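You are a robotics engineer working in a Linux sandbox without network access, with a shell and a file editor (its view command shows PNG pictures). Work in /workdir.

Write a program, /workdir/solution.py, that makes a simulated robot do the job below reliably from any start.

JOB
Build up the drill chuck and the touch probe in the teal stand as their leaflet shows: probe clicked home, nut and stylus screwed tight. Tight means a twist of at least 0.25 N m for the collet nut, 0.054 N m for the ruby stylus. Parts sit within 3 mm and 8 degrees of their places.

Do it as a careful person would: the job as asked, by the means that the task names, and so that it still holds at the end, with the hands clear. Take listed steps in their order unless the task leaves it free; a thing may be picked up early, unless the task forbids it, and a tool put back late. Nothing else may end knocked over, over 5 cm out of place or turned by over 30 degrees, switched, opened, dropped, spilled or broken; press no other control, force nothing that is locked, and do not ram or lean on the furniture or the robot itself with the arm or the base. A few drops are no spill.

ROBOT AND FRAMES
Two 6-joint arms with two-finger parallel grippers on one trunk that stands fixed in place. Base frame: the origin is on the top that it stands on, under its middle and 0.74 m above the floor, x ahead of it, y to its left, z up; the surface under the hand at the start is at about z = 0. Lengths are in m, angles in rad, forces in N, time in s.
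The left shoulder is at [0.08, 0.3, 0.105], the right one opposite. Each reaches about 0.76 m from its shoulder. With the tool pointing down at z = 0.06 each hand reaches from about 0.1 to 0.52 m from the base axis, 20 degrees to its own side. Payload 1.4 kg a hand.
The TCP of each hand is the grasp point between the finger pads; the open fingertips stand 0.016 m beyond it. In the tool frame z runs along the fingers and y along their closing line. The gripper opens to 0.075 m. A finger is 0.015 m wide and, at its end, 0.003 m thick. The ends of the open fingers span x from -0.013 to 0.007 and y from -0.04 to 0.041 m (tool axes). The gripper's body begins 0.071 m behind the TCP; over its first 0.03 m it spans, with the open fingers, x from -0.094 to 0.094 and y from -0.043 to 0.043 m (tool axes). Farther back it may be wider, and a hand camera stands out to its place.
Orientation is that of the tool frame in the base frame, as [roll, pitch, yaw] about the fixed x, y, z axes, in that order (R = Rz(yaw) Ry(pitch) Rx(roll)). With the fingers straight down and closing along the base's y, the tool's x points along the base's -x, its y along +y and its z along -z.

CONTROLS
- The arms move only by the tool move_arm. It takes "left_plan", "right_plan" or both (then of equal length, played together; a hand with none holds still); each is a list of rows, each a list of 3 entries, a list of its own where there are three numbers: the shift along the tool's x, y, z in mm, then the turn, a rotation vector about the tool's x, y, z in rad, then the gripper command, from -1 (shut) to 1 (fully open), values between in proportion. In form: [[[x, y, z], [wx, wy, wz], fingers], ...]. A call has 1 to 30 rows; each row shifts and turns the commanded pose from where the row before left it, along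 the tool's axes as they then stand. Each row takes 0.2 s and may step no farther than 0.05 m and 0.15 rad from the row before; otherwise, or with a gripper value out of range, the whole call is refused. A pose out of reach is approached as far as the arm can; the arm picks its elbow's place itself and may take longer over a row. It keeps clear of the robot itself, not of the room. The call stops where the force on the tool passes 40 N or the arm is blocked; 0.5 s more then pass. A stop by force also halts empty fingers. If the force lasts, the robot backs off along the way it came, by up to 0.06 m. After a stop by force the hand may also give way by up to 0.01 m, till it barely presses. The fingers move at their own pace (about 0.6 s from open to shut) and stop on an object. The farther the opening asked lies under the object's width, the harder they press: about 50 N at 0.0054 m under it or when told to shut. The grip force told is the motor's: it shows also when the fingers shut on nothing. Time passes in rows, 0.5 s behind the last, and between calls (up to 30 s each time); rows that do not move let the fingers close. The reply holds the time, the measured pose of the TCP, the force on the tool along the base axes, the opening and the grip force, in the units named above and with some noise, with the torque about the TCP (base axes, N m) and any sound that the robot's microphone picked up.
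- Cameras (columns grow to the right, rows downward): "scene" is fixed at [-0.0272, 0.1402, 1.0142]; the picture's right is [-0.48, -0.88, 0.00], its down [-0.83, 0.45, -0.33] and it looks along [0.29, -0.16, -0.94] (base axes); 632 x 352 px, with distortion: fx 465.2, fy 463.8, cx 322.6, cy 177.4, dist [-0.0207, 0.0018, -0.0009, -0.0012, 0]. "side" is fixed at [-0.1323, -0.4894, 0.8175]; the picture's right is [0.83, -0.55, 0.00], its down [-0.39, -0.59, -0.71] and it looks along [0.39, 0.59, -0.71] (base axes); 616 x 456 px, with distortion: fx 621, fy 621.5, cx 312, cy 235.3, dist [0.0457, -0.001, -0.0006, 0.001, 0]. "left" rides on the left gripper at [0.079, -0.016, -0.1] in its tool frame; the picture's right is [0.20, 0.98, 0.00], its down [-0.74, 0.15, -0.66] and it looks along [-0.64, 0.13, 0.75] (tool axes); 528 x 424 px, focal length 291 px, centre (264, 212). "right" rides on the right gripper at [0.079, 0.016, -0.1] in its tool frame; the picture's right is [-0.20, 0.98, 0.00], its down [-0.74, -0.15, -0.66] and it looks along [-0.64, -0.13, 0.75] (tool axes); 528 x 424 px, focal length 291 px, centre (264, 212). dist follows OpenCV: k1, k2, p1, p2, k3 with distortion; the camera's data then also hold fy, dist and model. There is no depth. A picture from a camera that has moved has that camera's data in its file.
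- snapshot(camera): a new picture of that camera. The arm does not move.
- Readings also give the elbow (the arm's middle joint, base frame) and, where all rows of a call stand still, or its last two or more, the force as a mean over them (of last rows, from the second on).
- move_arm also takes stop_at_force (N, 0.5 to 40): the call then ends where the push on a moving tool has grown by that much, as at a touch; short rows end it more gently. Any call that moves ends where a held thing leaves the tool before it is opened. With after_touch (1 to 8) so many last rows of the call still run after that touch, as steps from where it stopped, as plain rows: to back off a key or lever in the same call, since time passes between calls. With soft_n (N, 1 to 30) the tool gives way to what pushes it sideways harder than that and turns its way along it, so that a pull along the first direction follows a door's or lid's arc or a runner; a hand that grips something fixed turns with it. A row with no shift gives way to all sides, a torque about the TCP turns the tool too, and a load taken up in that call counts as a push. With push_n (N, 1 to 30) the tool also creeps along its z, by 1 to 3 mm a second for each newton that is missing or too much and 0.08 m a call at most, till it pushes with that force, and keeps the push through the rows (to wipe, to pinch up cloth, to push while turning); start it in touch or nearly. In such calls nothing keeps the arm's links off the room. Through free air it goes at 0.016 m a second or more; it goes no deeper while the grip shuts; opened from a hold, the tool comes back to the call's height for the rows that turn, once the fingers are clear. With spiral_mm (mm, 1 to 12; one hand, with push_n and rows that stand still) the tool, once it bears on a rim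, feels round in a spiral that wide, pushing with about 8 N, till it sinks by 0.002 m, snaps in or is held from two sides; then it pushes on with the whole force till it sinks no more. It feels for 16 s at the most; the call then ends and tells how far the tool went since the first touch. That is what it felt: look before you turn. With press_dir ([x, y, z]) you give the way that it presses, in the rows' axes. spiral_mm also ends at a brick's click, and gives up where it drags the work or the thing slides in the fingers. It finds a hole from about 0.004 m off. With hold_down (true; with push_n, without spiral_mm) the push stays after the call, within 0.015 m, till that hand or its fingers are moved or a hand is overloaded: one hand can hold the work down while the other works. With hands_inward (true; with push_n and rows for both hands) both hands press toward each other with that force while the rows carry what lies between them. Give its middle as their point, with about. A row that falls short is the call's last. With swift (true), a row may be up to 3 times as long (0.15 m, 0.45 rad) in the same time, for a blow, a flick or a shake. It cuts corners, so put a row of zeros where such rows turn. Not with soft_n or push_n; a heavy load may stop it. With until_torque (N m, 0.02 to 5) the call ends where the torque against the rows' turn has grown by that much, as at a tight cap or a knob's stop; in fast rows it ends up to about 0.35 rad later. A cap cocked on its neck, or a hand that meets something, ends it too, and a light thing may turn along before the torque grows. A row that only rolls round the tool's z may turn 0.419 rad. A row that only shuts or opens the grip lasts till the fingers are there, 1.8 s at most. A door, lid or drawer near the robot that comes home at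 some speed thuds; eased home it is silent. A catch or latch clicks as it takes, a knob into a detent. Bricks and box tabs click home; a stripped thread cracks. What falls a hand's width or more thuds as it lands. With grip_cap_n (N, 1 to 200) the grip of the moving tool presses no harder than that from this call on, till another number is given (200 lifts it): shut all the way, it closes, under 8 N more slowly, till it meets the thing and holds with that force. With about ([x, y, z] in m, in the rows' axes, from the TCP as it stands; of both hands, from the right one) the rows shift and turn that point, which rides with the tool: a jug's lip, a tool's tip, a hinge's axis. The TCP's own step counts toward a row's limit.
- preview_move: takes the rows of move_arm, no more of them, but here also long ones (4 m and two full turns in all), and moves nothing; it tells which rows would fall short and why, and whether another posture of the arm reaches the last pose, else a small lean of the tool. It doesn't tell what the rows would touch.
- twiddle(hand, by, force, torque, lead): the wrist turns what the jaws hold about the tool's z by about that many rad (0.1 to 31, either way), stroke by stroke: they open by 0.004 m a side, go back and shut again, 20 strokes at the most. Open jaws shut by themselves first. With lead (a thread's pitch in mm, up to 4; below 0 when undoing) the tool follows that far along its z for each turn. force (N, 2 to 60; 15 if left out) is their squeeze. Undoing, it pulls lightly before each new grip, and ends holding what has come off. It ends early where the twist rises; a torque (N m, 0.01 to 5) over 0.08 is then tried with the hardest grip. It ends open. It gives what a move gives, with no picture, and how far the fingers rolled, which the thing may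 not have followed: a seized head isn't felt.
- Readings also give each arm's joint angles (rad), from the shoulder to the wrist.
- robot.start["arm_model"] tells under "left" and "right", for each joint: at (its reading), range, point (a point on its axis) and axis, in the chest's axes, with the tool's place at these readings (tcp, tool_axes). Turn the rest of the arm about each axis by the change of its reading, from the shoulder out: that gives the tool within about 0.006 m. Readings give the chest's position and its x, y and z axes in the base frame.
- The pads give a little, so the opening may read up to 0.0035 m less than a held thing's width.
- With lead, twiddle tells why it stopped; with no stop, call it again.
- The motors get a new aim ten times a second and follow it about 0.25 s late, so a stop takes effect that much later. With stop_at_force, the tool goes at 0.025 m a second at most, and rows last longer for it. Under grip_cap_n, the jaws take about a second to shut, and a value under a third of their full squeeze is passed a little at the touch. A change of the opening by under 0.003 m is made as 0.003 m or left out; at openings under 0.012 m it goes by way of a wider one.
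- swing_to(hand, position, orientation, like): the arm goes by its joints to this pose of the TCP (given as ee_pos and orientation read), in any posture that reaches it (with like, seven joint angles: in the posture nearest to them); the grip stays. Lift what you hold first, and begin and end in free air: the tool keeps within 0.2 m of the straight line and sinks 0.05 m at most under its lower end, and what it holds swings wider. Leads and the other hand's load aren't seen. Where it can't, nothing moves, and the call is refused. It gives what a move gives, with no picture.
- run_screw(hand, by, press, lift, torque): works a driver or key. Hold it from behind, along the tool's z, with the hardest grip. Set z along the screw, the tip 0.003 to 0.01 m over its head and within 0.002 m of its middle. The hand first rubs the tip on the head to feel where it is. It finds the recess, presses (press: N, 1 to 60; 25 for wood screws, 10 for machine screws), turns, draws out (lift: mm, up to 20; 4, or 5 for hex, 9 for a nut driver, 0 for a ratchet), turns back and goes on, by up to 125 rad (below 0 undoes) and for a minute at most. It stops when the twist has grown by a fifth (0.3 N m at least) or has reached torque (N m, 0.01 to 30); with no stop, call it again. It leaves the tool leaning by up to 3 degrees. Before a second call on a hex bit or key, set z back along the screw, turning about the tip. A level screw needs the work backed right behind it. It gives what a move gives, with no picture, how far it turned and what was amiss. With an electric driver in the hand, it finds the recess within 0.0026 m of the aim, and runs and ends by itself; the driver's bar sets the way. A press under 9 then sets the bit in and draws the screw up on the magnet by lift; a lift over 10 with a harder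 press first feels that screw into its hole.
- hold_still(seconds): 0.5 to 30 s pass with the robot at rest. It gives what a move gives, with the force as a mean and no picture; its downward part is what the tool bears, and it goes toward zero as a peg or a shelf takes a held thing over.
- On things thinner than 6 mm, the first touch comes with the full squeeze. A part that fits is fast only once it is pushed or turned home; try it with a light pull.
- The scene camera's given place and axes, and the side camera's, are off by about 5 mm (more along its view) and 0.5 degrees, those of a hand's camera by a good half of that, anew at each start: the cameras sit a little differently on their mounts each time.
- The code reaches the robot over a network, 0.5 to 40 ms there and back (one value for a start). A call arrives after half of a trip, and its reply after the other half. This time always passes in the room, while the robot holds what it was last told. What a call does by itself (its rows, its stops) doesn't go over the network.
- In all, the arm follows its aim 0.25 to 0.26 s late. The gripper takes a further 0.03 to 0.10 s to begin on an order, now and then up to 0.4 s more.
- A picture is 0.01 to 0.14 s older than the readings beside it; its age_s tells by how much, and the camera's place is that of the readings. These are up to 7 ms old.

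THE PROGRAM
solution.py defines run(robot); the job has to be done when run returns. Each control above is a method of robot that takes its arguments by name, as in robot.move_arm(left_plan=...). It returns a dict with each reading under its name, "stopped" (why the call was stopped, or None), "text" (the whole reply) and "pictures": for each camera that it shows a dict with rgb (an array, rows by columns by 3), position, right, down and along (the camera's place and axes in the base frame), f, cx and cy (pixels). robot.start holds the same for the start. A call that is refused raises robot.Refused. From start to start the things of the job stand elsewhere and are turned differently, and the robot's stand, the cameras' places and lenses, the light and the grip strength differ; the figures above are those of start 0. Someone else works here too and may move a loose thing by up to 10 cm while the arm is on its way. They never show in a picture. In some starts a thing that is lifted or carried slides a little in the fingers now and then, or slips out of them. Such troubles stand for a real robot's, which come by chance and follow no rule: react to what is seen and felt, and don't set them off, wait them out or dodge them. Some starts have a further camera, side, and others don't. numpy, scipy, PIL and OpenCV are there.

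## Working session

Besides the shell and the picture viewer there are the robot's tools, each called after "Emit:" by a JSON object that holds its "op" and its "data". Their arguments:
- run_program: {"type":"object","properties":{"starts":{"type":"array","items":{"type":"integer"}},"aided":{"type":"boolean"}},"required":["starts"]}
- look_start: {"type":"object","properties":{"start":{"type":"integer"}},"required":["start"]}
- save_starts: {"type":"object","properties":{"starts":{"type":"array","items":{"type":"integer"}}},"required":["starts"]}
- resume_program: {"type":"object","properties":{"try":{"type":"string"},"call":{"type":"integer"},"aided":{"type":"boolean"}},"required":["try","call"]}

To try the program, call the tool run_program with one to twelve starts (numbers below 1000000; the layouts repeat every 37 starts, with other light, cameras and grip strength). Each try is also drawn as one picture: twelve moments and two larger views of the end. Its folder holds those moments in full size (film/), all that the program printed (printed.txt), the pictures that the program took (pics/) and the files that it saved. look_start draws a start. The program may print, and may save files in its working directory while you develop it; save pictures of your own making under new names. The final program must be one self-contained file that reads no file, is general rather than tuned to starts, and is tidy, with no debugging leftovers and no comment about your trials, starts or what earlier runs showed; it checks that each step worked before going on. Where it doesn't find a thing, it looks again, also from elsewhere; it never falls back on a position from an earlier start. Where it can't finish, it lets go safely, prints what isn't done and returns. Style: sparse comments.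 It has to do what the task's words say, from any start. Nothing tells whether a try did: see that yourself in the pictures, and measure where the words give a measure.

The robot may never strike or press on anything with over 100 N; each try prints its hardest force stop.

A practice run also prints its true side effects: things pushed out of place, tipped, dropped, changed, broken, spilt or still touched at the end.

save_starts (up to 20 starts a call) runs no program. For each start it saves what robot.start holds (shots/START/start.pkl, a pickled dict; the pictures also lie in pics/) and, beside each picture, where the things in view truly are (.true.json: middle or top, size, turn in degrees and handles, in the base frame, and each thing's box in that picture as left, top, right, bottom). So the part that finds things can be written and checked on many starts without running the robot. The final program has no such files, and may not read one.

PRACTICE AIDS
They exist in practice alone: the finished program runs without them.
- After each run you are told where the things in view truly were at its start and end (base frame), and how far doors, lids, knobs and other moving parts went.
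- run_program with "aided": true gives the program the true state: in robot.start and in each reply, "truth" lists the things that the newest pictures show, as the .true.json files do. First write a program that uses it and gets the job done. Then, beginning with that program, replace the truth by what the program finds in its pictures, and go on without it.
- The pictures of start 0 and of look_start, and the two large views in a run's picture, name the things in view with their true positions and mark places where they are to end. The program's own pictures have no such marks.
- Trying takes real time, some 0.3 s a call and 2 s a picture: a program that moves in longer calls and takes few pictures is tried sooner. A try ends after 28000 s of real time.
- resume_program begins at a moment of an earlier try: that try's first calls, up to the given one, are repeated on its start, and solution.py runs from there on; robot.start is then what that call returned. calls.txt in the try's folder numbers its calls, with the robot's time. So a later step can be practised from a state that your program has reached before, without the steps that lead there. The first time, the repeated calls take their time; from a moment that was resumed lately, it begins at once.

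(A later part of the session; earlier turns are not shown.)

```bash
cd /workdir && cat src/i_handle.py src/j_build.py src/k_job.py
```

```text
# ---------------------------------------------------------------- taking and putting

def back_off(cell, arm):
    """Takes the open hand out from round a part, by the roomiest way."""
    T = arm.tool
    ways = [unit(-T[:3, 2] * a + Z * b) for a, b in ((1, 0), (1, 1), (0, 1), (1, -0.3))]
    poses = pose(np.array([0.008, 0.016, 0.03, 0.05])[:, None, None] * ways) @ T
    way = ways[room_along(cell, arm, poses, arm.opening).argmax()]
    poses = pose(np.linspace(0.006, 0.05, 7)[:, None] * way) @ T
    poses = poses[np.minimum.accumulate(slack(arm.solve(poses))) > -0.02]
    if len(poses):
        arm.through(poses)


def let_go(cell, arm):
    arm.relax()
    arm.load = None
    arm.grip(arm.grasp.opening)
    back_off(cell, arm)


def check_hold(cell, arm):
    """Sees how the load sits in the fingers now."""
    view, part = cell.look(arm), arm.load
    for size in (1, 2.5):
        part.T = arm.tool @ arm.load_pose
        spread = spread_in(arm.tool, size * np.array([0.002, 0.0005, 0.002]), size * np.array([0.012, 0.06, 0.012]))
        share = refit(cell, part, [view], spread, arm.grasp.along)
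        say('  hold', part.name, view.placed, round(share, 2), mm(gap(arm.tool @ arm.load_pose, part.T))); keep(view, 'hold_' + part.name, cell, [part])  #D
        if share > 0.55:
            arm.load_pose = inv(arm.tool) @ part.T
            break
    part.T = arm.tool @ arm.load_pose
    return view


def take(cell, part, grasp):
    """Picks a part up. False if the arm has no way there."""
    arm = grasp.arm

    def before(distance):
        T = part.T @ grasp.hold
        return pose(distance * Z) @ T if grasp.above else T @ pose(-distance * Z)

    rest(cell, cell.other(arm))
    arm.grip(grasp.opening, grip_cap_n=200)
    if not cell.travel(arm, arm.solve(before(0.05))):
        return False
    view, thought = cell.look(arm), part.T
    share = refit(cell, part, [view], rest_doubt(part.T) / 3)
    say('  take', part.name, arm.name, 'at', mm(grasp.along), 'lean', np.degrees(grasp.lean).round(), 'room', mm(grasp.room), view.placed, round(share, 2), mm(gap(thought, part.T))); keep(view, 'take_' + part.name, cell, [part])  #D
    if share < 0.5:
        raise Trouble(f"the {part.name} isn't where it was")
    arm.grasp = grasp
    for distance, within in ((0.03, 0.002), (0.018, 0.0012), (0.008, 0.0012), (0, 0.001)):
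        arm.move(before(distance), 0.04)
        arm.settle(before(distance), within, 3)
    st(arm, '  at', before(0))  #D
    arm.grip(0)
    st(arm, '  shut', before(0))  #D
    if not -0.004 < arm.opening - grasp.width < 0.002:
        raise Trouble(f"the fingers missed the {part.name}")
    arm.load, arm.load_pose, arm.bearing = part, inv(grasp.hold), 1.0
    start = arm.tool
    for up in (0.008, 0.02, 0.05):
        arm.move(pose(up * Z) @ start, 0.04)
    check_hold(cell, arm)
    return True


def lower(arm, goal, snug, wary, press=0.004):
    """Lowers the load to a pose, steering it above the height snug and going slowly near the heights wary.

    Returns the height at which it came to bear on something, or arrived.
    """
    part, owed = arm.load, 0
    while (left := (height := part.T[2, 3]) - goal[2, 3]) > 0.0007 and owed < press:
        step = min(left + 0.001, np.clip(np.abs(height - np.array(wary)).min() / 2, 0.003, 0.012))
        steered = pose((left - step) * Z) @ goal @ inv(arm.load_pose)
        arm.move(steered if height > snug else pose(-step * Z) @ arm.tool, 0.025)
        owed = max(0, owed + step - (height - part.T[2, 3]) - 0.0002)
        say('     low', mm(part.T[:3, 3] - goal[:3, 3]), mm(part.T[:2, 2]), mm(owed), arm.force)  #D
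    return part.T[2, 3]


def rate_places(cell, part, grasp, places, onward):
    room = level_room(cell, part, grasp, places)
    return np.where(room > 0.0005, room.clip(0, 0.004) + (onward - 0.01 * norm(places[:, :2, 3] - part.T[:2, 3], axis=1))[:, None] + 0.01, -1)


def put_down(cell, arm, places, onward):
    """Lays the load on the bench, in the best of these places. False if the arm gets to none."""
    part = arm.load
    rating = rate_places(cell, part, arm.grasp, places, onward)
    for i in np.argsort(-rating.max(1))[:5]:
        goal = places[i] @ spin(Z, ROLLS[rating[i].argmax()])
        if rating[i].max() > 0 and cell.travel(arm, arm.solve(pose(0.04 * Z) @ goal @ inv(arm.load_pose)), 0.7):
            say('  put down', mm(goal[:3, 3]), goal[:3, 2].round(2), mm(onward[i]))  #D
            check_hold(cell, arm)
            lower(arm, pose(-0.006 * Z) @ goal, 0, [goal[2, 3] + 0.004], 0.003)
            arm.relax()
            arm.load = None
            arm.grip(arm.opening + 0.004)
            let_go(cell, arm)
            part.T = goal
            view = cell.look(arm)
            locate(cell, part, [view], goal[:3, 3], 0.07)
            keep(view, 'laid_' + part.name, cell, [part] * (part.T is not None)); check(cell, cell.robot.truth, [part.name])  #D
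            if part.T is None:
                search(cell, part, goal[:3, 3])
            return True
    return False


def fetch(cell, part, whim):
    """Takes a part so that it can go to its seat. Where it lies badly for that, it is first put down in another pose.

    whim shuffles the choice among grasps, so that a second go is not the same as the first.
    """
    seat = Seat(cell, part)

    def ranked(options, rating):
        ratings = [rating(option) for option in options]
        order = np.argsort(-np.array(ratings) - whim * cell.random.random(len(options)))
        return [options[i] for i in order if ratings[i] > -0.5]

    for _ in range(4):
        picks = grasps(cell, part, GRIPS[part.name])
        if not any(grasp.room > 0.0015 for grasp in picks) or part.name in PLATE_HOLES:
            picks += grasps(cell, part, TIGHT_GRIPS[part.name]) if part.name not in PLATE_HOLES or tilt(part.T) > 0.5 else []
        for grasp in ranked([g for g in picks if g.room > 0.0005 and g.along > 0], lambda g: seat.rate(g) + 2 * min(g.room, 0.004))[:4]:
            if take(cell, part, grasp):
                return grasp.arm
        places, onward = resting_places(cell, part)
        picks = ranked(picks, lambda g: min(g.room, 0.004) - 0.05 * abs(g.along - part.centre[0, 2]))[:10]
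        for grasp in ranked(picks, lambda g: 4 * min(g.room, 0.004) - 0.1 * abs(g.along - part.centre[0, 2])
                            + rate_places(cell, part, g, places, onward).max())[:4]:
            if take(cell, part, grasp):
                if not put_down(cell, grasp.arm, places, onward):
                    raise Trouble(f"there is no place to put the {part.name}")
                break
        else:
            break
    raise Trouble(f"the hands can't get at the {part.name}")


# ---------------------------------------------------------------- putting a part on its seat

def sight_in(cell, arm, host, views, shift, turn):
    """Measures the load, and what is to take it, in placed pictures."""
    part = arm.load
    if host:
        thought = host.T
        share = refit(cell, host, views, spread_in(host.T, 0.0004, 0.004))
        say('  host', round(share, 2), mm(gap(thought, host.T)))  #D
        if share < 0.5:
            host.T = thought
    thought = part.T
    share = refit(cell, part, views, spread_in(part.T, shift, turn))
    say('  sight', len(views), round(share, 2), mm(gap(thought, part.T))); check(cell, cell.robot.truth, [part.name])  #D
    for i, v in enumerate(views): keep(v, 'sight_%s%d' % (part.name, i), cell, [part] + [host] * bool(host))  #D
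    if share > 0.5:
        arm.load_pose = inv(arm.tool) @ part.T
    part.T = arm.tool @ arm.load_pose
    return share > 0.5


def insert(cell, arm):
    """Brings the load over its seat and lowers it in, while the other hand's camera watches."""
    part, watcher = arm.load, cell.other(arm)
    seat = Seat(cell, part)

    def hover(above, within):
        arm.settle(seat.at(seat.mouth + above, roll) @ inv(arm.load_pose), within)

    room = seat.room(arm, inv(arm.load_pose), arm.grasp.opening)
    away = np.abs(arm.solve(seat.at(seat.mouth, ROLLS) @ inv(arm.load_pose), roughly=True) - arm.q).max(1)
    for i in np.argsort(0.0004 * np.nan_to_num(away, nan=9) - spread_out(room, 3))[:4]:
        roll = ROLLS[i]
        if room[i] > -0.002 and cell.travel(arm, arm.solve(seat.at(seat.mouth + HOVER, roll) @ inv(arm.load_pose)), 0.7):
            break
    else:
        raise Trouble(f"there is no way to the {part.name}'s seat")
    for _ in range(4):
        hover(HOVER, 0.002)
        views = [view for view in [check_hold(cell, arm)] if view.placed]
        foot = carry(part.T, grid([-0.005, 0.005], [-0.005, 0.005], part.z[0] + np.array([0.002 - HOVER, 0.002, 0.02])))
        for _ in range(2):
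            views += filter(None, [cell.observe(watcher, foot, views, without=(part, seat.host))])
        if not sight_in(cell, arm, seat.host, views, 0.0025, 0.04) and not sight_in(cell, arm, seat.host, views, 0.005, 0.12):
            continue
        hover(0.006, 0.001)
        hover(0.003, 0.0005)
        sight_in(cell, arm, seat.host, [view for view in (cell.look(arm), cell.look(watcher, 0)) if view.placed], 0.0008, 0.01)
        hover(0.002, 0.0004)
        st(arm, '  hover', seat.at(seat.mouth + 0.002, roll) @ inv(arm.load_pose))  #D
        height = lower(arm, seat.at(seat.release, roll), seat.snug, [seat.mouth, seat.snug, seat.release])
        say('  height', mm(height))  #D
        if height < seat.inside:
            return
        arm.relax()
        arm.bearing = 1.0
        arm.shift((seat.mouth + 0.004 - height) * Z, 0.03)
    raise Trouble(f"the {part.name} doesn't go in")


def standing_height(cell, part):
    """Looks how high a part stands on its seat."""
    seat, views = Seat(cell, part), []
    top = seat.at(seat.home + part.z[-1])
    spots = carry(top, grid([-1, 1], [-1, 1], [0]) * (part.r[-1] + 0.002))
    for look in range(3):
        for arm in cell.arms:
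            view = cell.observe(arm, spots, views, without=(part,)) if look else cell.look(arm, 0.5 * (not views))
            views += [view] if view and view.placed else []
        fits = []
        for height in (seat.home, seat.release + 0.004):
            part.T = seat.at(height)
            fits.append((refit(cell, part, views, spread_in(part.T, [0.0006, 0.0006, 0.003], 0.015)), part.T))
        share, part.T = max(fits, key=lambda fit: fit[0])
        say('  standing', len(views), [(round(s, 2), mm(T[2, 3])) for s, T in fits], mm(part.T[:3, 3]), mm(part.T[:2, 2])); check(cell, cell.robot.truth, [part.name])  #D
        for i, v in enumerate(views): keep(v, 'stand_%s%d' % (part.name, i), cell, [part])  #D
        if share > 0.55:
            return part.T[2, 3]
    raise Trouble(f"the {part.name} isn't on its seat")


# ---------------------------------------------------------------- turning a part on its seat

TURN_GRIPS = {"chuck": (40, 8, 31.5, 10), "shank": (29, 10, 40, 10), "nut": (11, 8, 41, 10), "stylus": (8, 12, 14, 10),
              "probe": (24, 6, 40, 10)}


class Turner:
    """Takes a part that stands on its seat between the fingers, and turns it clockwise stroke by stroke."""

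    def __init__(self, cell, part):
        self.part, self.seat, options = part, Seat(cell, part), []
        self.height, self.roll = part.T[2, 3], 0.0
        for arm in cell.arms:
            for lean in np.radians([0, 10, 18, 26, 34, 42, 50]):
                grasp = Grasp(arm, TURN_GRIPS[part.name], lean)
                T = self.seat.at(self.height, ROLLS) @ grasp.hold
                poses = np.array([T, pose(-0.003 * Z) @ T, T @ pose(-0.04 * Z)])
                free = np.tile(room_along(cell, arm, poses, grasp.opening, (part,)) > 0.0005, 2)
                spans = (np.array([np.argmin(free[i:]) for i in range(len(ROLLS))]) - 1) * (ROLLS[1] - ROLLS[0])
                grasp.hold = spin(Z, ROLLS[spans.argmax()] + spans.max() / 2) @ grasp.hold
                options.append((min(spans.max(), 2.6), grasp))
        for arm in cell.arms:
            rest(cell, arm)
        for self.span, self.grasp in sorted(options, key=lambda option: 1.5 * option[1].lean - option[0])[:6]:
            self.arm = arm = self.grasp.arm
            arm.grip(self.grasp.opening)
            if self.span > 0.4 and cell.travel(arm, arm.solve(self.at(0.0) @ pose(-0.04 * Z))):
                break
        else:
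            raise Trouble(f"the hands can't get at the {part.name}")
        say('  turner', arm.name, 'lean', np.degrees(self.grasp.lean).round(), 'span', np.degrees(self.span).round())  #D
        arm.grasp = self.grasp
        cell.look(arm)
        for back in (0.02, 0.008, 0):
            arm.move(self.at(0.0) @ pose(-back * Z), 0.04)
            arm.settle(self.at(0.0) @ pose(-back * Z), 0.0012, 3)

    def at(self, roll):
        return self.seat.at(self.height, roll) @ self.grasp.hold

    def swing(self, roll):
        self.arm.through(self.at(np.linspace(self.roll, roll, int(abs(roll - self.roll) / 0.11) + 2)[1:]))
        self.arm.settle(self.at(roll), 0.0008, 4)
        self.roll = roll

    def grip(self, squeeze, stroke):
        """Swings the open fingers back for a stroke of this size and closes them."""
        self.swing(min(stroke, self.span) / 2)
        self.arm.grip(0, grip_cap_n=squeeze)
        if not -0.004 < self.arm.opening - self.grasp.width < 0.003:
            raise Trouble(f"the fingers missed the {self.part.name}")
        self.arm.relax()

    def turn(self, angle, push=0.0, **options):
        """Turns on, as far as the span goes, and pushes down meanwhile. Returns how far, and why it stopped if it did."""
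        arm, axis, start = self.arm, self.seat.at(self.height), self.arm.tool
        angle = min(angle, self.roll + self.span / 2)
        arm.push = push_at(arm, axis, push)
        aims = axis @ spin(Z, np.linspace(0, -angle, int(angle / 0.09) + 2)[1:]) @ inv(axis) @ arm.frames(arm.aim)[-1]
        q = arm.solve(aims)
        stopped = arm.follow(q[slack(q) > -0.02], **options) if slack(q[0]) > -0.02 else None
        turned = -gap(start, arm.tool)[5]
        self.roll -= turned if stopped else angle
        return turned, stopped

    def torque(self):
        lever = self.arm.tool[:3, 3] - self.seat.at(self.height)[:3, 3]
        return self.arm.torque[2] + np.cross(lever, self.arm.force)[2]

    def strain(self, most):
        """Turns on in small steps, until the torque is that high. Returns the torque that lasts."""
        readings = []
        for _ in range(9):
            self.turn(0.04)
            readings.append(self.torque())
            if readings[-1] > most:
                readings = []
                break
        for _ in range(4):
            self.seat.cell.ask("hold_still", seconds=0.5)
            readings.append(self.torque())
        say('      strain', np.round(readings, 2), mm(self.arm.opening))  #D
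        return np.mean(readings[-9:])

    def twist(self, squeeze, most):
        """The twist that the part takes: what a short stroke needs beyond the same stroke with open fingers."""
        self.swing(0.2)
        friction = self.strain(most)
        self.grip(squeeze, 0.4)
        twist = self.strain(most) - friction
        self.release()
        return twist

    def release(self):
        self.arm.relax()
        self.arm.grip(self.grasp.opening)

    def leave(self):
        self.swing(0.0)
        back_off(self.seat.cell, self.arm)


def turn_onto_keys(cell, part):
    """Turns a holder that stands on the socket's keys until its slots drop over them."""
    turner, turned, sunk = Turner(cell, part), 0, False
    while turned < 1.2 * PI and not sunk:
        turner.grip(20, turner.span)
        start = turner.arm.tool[2, 3]
        while turner.roll > 0.02 - turner.span / 2 and not sunk:
            turned += max(turner.turn(0.45, 9)[0], 0.1)
            sunk = turner.arm.tool[2, 3] < start - 0.004
            say('    keys', np.degrees(turned).round(), mm(turner.arm.tool[2, 3] - start), np.round(turner.torque(), 2))  #D
        turner.release()
    turner.leave()


def push_at(arm, T, force):
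    """The wrench at the TCP that pushes straight down at the place T."""
    return np.r_[-force * Z, np.cross(T[:3, 3] - arm.tool[:3, 3], -force * Z)]


def press(cell, arm, part, most):
    """Pushes a gripped part down harder and harder, until its catch is heard."""
    arm.relax()
    for force in range(4, most + 1, 3):
        arm.push = push_at(arm, part.T, force)
        stopped = arm.follow([arm.aim] * 3)
        say('   press', force, mm(arm.tool[:3, 3]), arm.force, stopped, cell.heard)  #D
        if stopped or "snap" in cell.heard:
            break


def click_home(cell, part):
    turner = Turner(cell, part)
    turner.grip(200, 0)
    press(cell, turner.arm, part, 34)
    turner.release()
    turner.leave()


# For each thread: pitch, squeeze and push of the fingers, the twist that counts as tight here, and the one not to go beyond.
THREADS = {"nut": (0.0015, 35, 2, 0.35, 0.6), "stylus": (0.0007, 22, 1, 0.062, 0.3)}
THREAD_TURNS = 3.1 * 2 * PI


def screw_tight(cell, part):
    turner, (pitch, squeeze, push, tight, most) = Turner(cell, part), THREADS[part.name]
    twist, enough = 0, max(THREAD_TURNS, part.turned) + 3 * PI
    while twist < tight and part.turned < enough:
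        stroke = max(THREAD_TURNS + 0.1 - part.turned, 0.8)
        turner.grip(squeeze, stroke)
        angle, stopped = turner.turn(stroke, push, until_torque=0.7 * most)
        say('   stroke', np.degrees(part.turned + angle).round(), stopped, np.round(turner.torque(), 2), mm(turner.arm.opening), turner.arm.force)  #D
        turner.release()
        part.turned += max(angle, 0.5)
        turner.height = max(turner.seat.home, turner.height - pitch * angle / 2 / PI)
        if stopped or part.turned > THREAD_TURNS:
            twist = turner.twist(squeeze, most)
            say('   twist', twist.round(3), cell.heard); cell.picture(turner.arm.name); check(cell, cell.robot.truth, [part.name, 'probe', 'chuck'])  #D
    turner.leave()
    if twist < tight:
        raise Trouble(f"the {part.name} doesn't get tight")


# ---------------------------------------------------------------- the job

def finish(cell, part):
    """Makes a part that stands on its seat fast there, and sees that it is home."""
    home = Seat(cell, part).home
    height = standing_height(cell, part)
    if part.name in ("chuck", "shank") and height > home + 0.004:
        turn_onto_keys(cell, part)
    elif part.name == "probe" and "snap" not in cell.heard:
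        click_home(cell, part)
    elif part.name in THREADS:
        screw_tight(cell, part)
    elif height < home + 0.003:
        part.T = frame([*part.T[:2, 3], home], Z)
        return
    if standing_height(cell, part) > home + (0.0015 if part.name == "probe" and "snap" not in cell.heard else 0.003):
        raise Trouble(f"the {part.name} isn't home")
    part.T = frame([*part.T[:2, 3], home], Z)


def free_hands(cell):
    """Puts down what a hand holds, and takes the open hands out from among the things."""
    for arm in cell.arms:
        arm.push = np.zeros(6)
        if part := arm.load:
            seat = Seat(cell, part)
            if norm(part.T[:2, 3] - seat.at(0)[:2, 3]) < 0.01 and part.T[2, 3] < seat.mouth + HOVER:
                arm.shift((seat.mouth + HOVER - part.T[2, 3]) * Z, 0.03)
            if not put_down(cell, arm, *resting_places(cell, part)):
                lower(arm, pose(-part.T[2, 3] * Z) @ part.T, 0, [0.03])
                let_go(cell, arm)
        elif arm.grasp and cell.clearance(arm, arm.q) < 0.02:
            let_go(cell, arm)


def build_in(cell, part):
    seat = Seat(cell, part)
    for attempt in range(8):
        try:
            if attempt:
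                free_hands(cell)
            if attempt or part.T is None:
                search(cell, part, None if part.T is None else part.T[:3, 3])
            if not seat.holds_part():
                arm = fetch(cell, part, 0.002 * attempt)
                insert(cell, arm)
                cell.heard, part.turned = "", 0.0
                if part.name == "probe":
                    press(cell, arm, part, 10)
                let_go(cell, arm)
            return finish(cell, part)
        except (Trouble, cell.robot.Refused) as trouble:
            say('TROUBLE', part.name, cell.robot.last['clock'], trouble); print('T:', trouble)  #D
            reason = trouble
    raise Trouble(reason)


def get_to_know(cell):
    views = find_place(cell)
    for counts in ((7, 7), (3, 3)):
        views = views + survey(cell, counts)
        fit_leaflets(cell, views)
        for part in sorted(cell.loose, key=lambda part: -part.mass):
            if part.T is None:
                locate(cell, part, views, first=known_places(cell, part))
        if all(part.T is not None for part in cell.loose):
            break
    cell.floor = 0
    check(cell, cell.robot.truth)  #D


def run(robot):
    cell = Cell(robot)
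    try:
        get_to_know(cell)
        while cell.loose:
            say('=====', cell.loose[0].name, robot.last['clock'], len(robot.log) - 1, round(time.time() - T0)); dump(cell, 'before_' + cell.loose[0].name)  #D
            build_in(cell, cell.loose[0])
            cell.loose.pop(0)
    except (Trouble, robot.Refused) as trouble:
        print(f"Stopped because {trouble}. Not built in: {', '.join(part.name for part in cell.loose)}.")
    try:
        free_hands(cell)
        for arm in cell.arms:
            rest(cell, arm)
    except (Trouble, robot.Refused) as trouble:
        print(f"The hands are not clear: {trouble}.")
```

```bash
cd /workdir && cat dev/w.py dev/harness.py dev/x0.py dev/t8.py dev/stops.py; ls dev runs
```

```text
exec(open('/workdir/dev/lib.py').read())
PAD=np.vstack([np.linspace([np.interp(z,[-21,2,9,16],[-40,-20,-12,-5]),0,z],[7,0,z],14) for z in np.linspace(-21,16,26)])*MM
print(np.degrees(LEANS).round())
for n in ORDER:
    p=Part(n)
    for g in GRIPS[n]+TIGHT_GRIPS[n]+[TURN_GRIPS.get(n,GRIPS[n][0])]:
        a,d,w,pl=np.array(g)*MM
        P=carry(grip_pose(0.,LEANS,a,d),PAD)
        W=2*np.sqrt((p.radius(P[...,2]).clip(0)**2-(P[...,:2]**2).sum(-1)).clip(0).max(1))
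        print(n,g,' '.join('%2d'%round(x) for x in (W-w)*1000))


# ---- dev harness
import pickle, time, os, sys, traceback
np.set_printoptions(precision=4, suppress=True, linewidth=200)
LOGF = open('dev.txt', 'w')
def say(*a):
    print(*a, file=LOGF, flush=True)
KEPT = [0]
def mm(v): return (np.asarray(v) * 1000).round(1)
class Log:
    def __init__(s, robot):
        s.r = robot; s.log = [('start', {}, robot.start)]; s.start = robot.start; s.Refused = robot.Refused; s.truth = {}; s.note(robot.start); s.n = 0
    def note(s, r):
        for t in r.get('truth') or []: s.truth[t['name']] = t
    def __getattr__(s, n):
        def f(**k):
            r = getattr(s.r, n)(**k); s.log.append((n, k, r)); s.note(r); s.last = r if 'clock' in r else s.__dict__.get('last')
            return r
        return f
    def save(s):
        out = []
        for n, k, r in s.log:
            r = dict(r); r['pictures'] = {a: dict(b) for a, b in dict(r.get('pictures', {})).items()}; out.append((n, k, r))
        pickle.dump(out, open('log.pkl', 'wb'))
def flat(o):
    if isinstance(o, (Cell,)): return ('@cell',)
    if isinstance(o, (View, Solid, Arm)): return ('@', type(o).__name__, {k: (('@part', v.name) if k == 'load' and v else ('@grasp', {a: b for a, b in v.__dict__.items() if a != 'arm'}) if k == 'grasp' and v else flat(v)) for k, v in o.__dict__.items() if k not in ('image', 'maps')})
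    if isinstance(o, list): return [flat(x) for x in o]
    if isinstance(o, dict): return {k: flat(x) for k, x in o.items()}
    return o
def unflat(o, cell):
    if isinstance(o, tuple) and len(o) and isinstance(o[0], str):
        if o[0] == '@cell': return cell
        if o[0] == '@part': return cell.parts[o[1]]
        if o[0] == '@grasp':
            x = object.__new__(Grasp); x.__dict__.update(o[1]); return x
        if o[0] == '@':
            x = object.__new__(globals()[o[1]]); x.__dict__.update({k: unflat(v, cell) for k, v in o[2].items()})
            if o[1] == 'View': x.maps = {}; x.image = cv2.GaussianBlur(x.rgb.astype(np.float32), (0, 0), 0.6)
            return x
    if isinstance(o, list): return [unflat(x, cell) for x in o]
    if isinstance(o, dict): return {k: unflat(x, cell) for k, x in o.items()}
    return o
def dump(cell, name, **extra):
    d = {k: flat(v) for k, v in cell.__dict__.items() if k != 'robot'}; d['loose'] = [('@part', p.name) for p in cell.loose]
    pickle.dump((d, flat(extra)), open(name + '.pkl', 'wb')); say('state', name, 'clock', cell.robot.last['clock'])
def restore(robot, path):
    d, extra = pickle.load(open(path, 'rb')); cell = object.__new__(Cell); cell.robot = robot
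    cell.parts = unflat(d.pop('parts'), cell)
    for k, v in d.items(): setattr(cell, k, unflat(v, cell))
    for a in cell.arms:
        for k, v in dict(helping=False, grasp=None, command=a.aim, bearing=1., push=np.zeros(6)).items(): a.__dict__.setdefault(k, v)
    for a in cell.arms:
        if a.grasp: a.grasp.arm = a
    cell.__dict__.setdefault('loose', [cell.parts[n] for n in ORDER])
    if not cell.__dict__.get('fixed_cameras'): cell.fixed_cameras = {}
    for n, p in cell.parts.items(): p.__dict__.update({k: v for k, v in Part(n).__dict__.items() if k != 'T'})
    return cell, unflat(extra, cell)
TRUE = {'chuck': 'collet chuck', 'shank': 'probe shank', 'probe': 'touch probe', 'collet': 'gold collet', 'drill': 'twist drill', 'nut': 'collet nut', 'stylus': 'ruby stylus'}
def check(cell, truth, only=None, o=None):
    d = truth.get('twist drill')
    if not truth: return
    o = cell.__dict__.setdefault('_o', None) if o is None else o
    if o is None: o = cell._o = np.array([.257, d['centre'][1] + .2105, 0])
    for n, p in cell.parts.items():
        t = truth.get(TRUE[n])
        if t and (only is None or n in only): say('   ', n, 'true', mm(t['centre'] - o), t['tilt'], t['yaw'], 'mine-true', None if p.T is None else (mm(carry(p.T, np.array([p.middle * Z]))[0] - t['centre'] + o), round(np.degrees(tilt(p.T)))))
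def keep(view, name, cell=None, parts=()):
    im = cv2.resize((255 * (view.rgb[..., ::-1] / 255) ** .8).astype(np.uint8), None, fx=2, fy=2, interpolation=cv2.INTER_CUBIC)
    for p in parts:
        for x, y in view.project(view.edges_of(p, cell.solids())[:, :3]): cv2.circle(im, (int((2 * x + .5) * 16), int((2 * y + .5) * 16)), 12, (0, 0, 255), -1, cv2.LINE_AA, 4)
    KEPT[0] += 1; cv2.imwrite('%03d_%s.jpg' % (KEPT[0], name), im)
def resume(robot, path):
    r = Log(robot); cell, ex = restore(r, '/workdir/runs/' + path + '.pkl'); r.last = robot.start
    return r, cell, ex
def st(arm,n,T=None):
    say(n,'tcp',mm(arm.tool[:3,3]),*(() if T is None else ('miss',mm(gap(arm.tool,T)))),'lag',mm(arm.aim-arm.q),mm(gap(chain(arm.q)[-1],chain(arm.aim)[-1])[:3]),'F',arm.force.round(1),'open',mm(arm.opening))
T0=time.time()
run_=run
def run(robot):
    r=Log(robot)
    try: run_(r)
    finally:
        say('END',r.last['clock'],len(r.log)-1,round(time.time()-T0));r.save()
exec(open('/workdir/dev/lib.py').read())
def layout(st,rnd):
    cell,ex=BASE
    o=origin(st);cell.robot_pose=pose(-o);cell.furniture[0].T=cell.keep_out[0].T=cell.robot_pose
    for a in cell.arms: a.errors=USUAL.copy();a.bias=np.eye(4)
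    for t in LAY[st]:
        for n,p in cell.parts.items():
            if TRUE[n]==t['name']:
                c=np.array(t['centre'])-o;T=spin(Z,np.radians(t['yaw']))@spin(Y,np.radians(t['tilt']));T[:3,3]=c-p.middle*T[:3,2];p.T=T
                if t['tilt']>10: T[2,3]=p.at_rest(c[0],c[1],0.,np.radians(t['tilt']))[2,3]
    L=sorted([t for t in LAY[st] if t['name']=='leaflet'],key=lambda t:-t['centre'][1])
    for f,t in zip(cell.furniture[2:],L): f.T=pose((np.array(t['centre'])-o)*[1,1,0])@spin(Z,np.radians(t['yaw']+90))@pose([-.099,0,0])@spin(Y,PI/6)
    return cell
BASE=restore(None,'/workdir/runs/012_start7/base.pkl')
SEAT={'chuck':(.0472,.081,.085),'shank':(-.0472,.081,.085),'probe':(-.0472,.116,.025),'collet':(.0472,.104,.04),'drill':(.0472,.094,.05),'nut':(.0472,.118,.08),'stylus':(-.0472,.161,.02)}
if __name__=='__main__':
  leans=np.radians([0,15,25,35,45,52,58,65,72,80,90,-25,-35,-45,-52,-58,-65,-72,-80,-90])
  for st in range(37):
    cell=layout(st,0);s='%2d '%st;t0=time.time()
    for n in ('chuck','shank','collet','drill','nut','probe','stylus'):
        p=cell.parts[n];y,z,up=SEAT[n];best=(-1,)
        for arm,(along,depth,w) in [(a,np.array(g)*MM) for a in cell.arms for g in GRIPS[n]]:
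            G=grip_pose(ROLLS[None],leans[:,None],along,depth)
            pr,above=pick_room(cell,arm,p,G,w+.012)
            sr=room_along(cell,arm,np.array([pose([0,y,z+u])@G for u in (.006*(n=='collet'),up,up/2)]),w+.01,(p,))
            sc=np.minimum(pr.max(1),sr.max(1));i=sc.argmax()
            best=max(best,(sc[i],arm.name[0],np.degrees(leans[i])))
        s+='%s %5.1f %s%4d | '%(n[:2],best[0]*1000,best[1],best[2]) if best[0]>0 else '%s   NONE     | '%n[:2]
        p.T=pose([0,y,z])
    print(s,round(time.time()-t0))
import pickle,sys,glob,numpy as np
for d in sorted(glob.glob('runs/%s*'%sys.argv[1])):
    L=pickle.load(open(d+'/log.pkl','rb'));print(d)
    for i,(n,k,r) in enumerate(L):
        t=r.get('text','')
        if (r.get('stopped') and 'torque grew' not in t) or 'out of reach' in t or 'heard' in t:
            print('  ',i,round(r['clock']),n,[x for x in k if 'plan' in x],len(k.get('left_plan',k.get('right_plan',[]))),' | '.join(l for l in t.split('\n') if 'stopped' in l or 'reach' in l or 'heard' in l)[:260])
dev:
D.pkl
D2.pkl
D3.pkl
G.pkl
G2.pkl
armfit.py
armfit2.py
closeups.py
crop.py
dead.py
det.py
e1.py
e2.py
e3.py
exp_head.py
geo_fix.py
geo_fix2.py
geo_parts.py
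h.py
harness.py
kin.py
kin0.py
kinlib.py
lay.py
layouts.pkl
leaf.py
lg.py
lib.py
m.py
mkD.py
mont.py
o1.py
o2.py
o3.py
ortho0.py
recal.py
resid.py
resid2.py
resid3.py
resid4.py
resid5.py
resid6.py
resid7.py
resid8.py
scenefit.py
shape.py
shape2.py
stops.py
t1.py
t10.py
t11.py
t12.py
t13.py
t14.py
t2.py
t3.py
t4.py
t5.py
t6.py
t7.py
t8.py
t9.py
two.py
vis0.py
w.py
x0.py
x1.py
x2.py
x3.py
x4.py

runs:
003_start14
004_start0
005_start0
005_start4
005_start7
005_start9
006_start0
006_start7
006_start9
007_start9
008_start0
008_start14
009_start0
009_start14
010_start1
010_start10
010_start16
010_start22
010_start27
010_start29
010_start3
010_start31
010_start4
010_start9
011_start31
011_start4
012_start19
012_start7
013_start7
014_start7
015_start7
016_start7
017_start7
018_start7
019_start7
020_start7
021_start7
022_start7
023_start7
024_start7
025_start7
026_start7
027_start19
027_start4
027_start7
028_start0
028_start2
029_start0
029_start2
030_start10
030_start13
030_start20
030_start9
```

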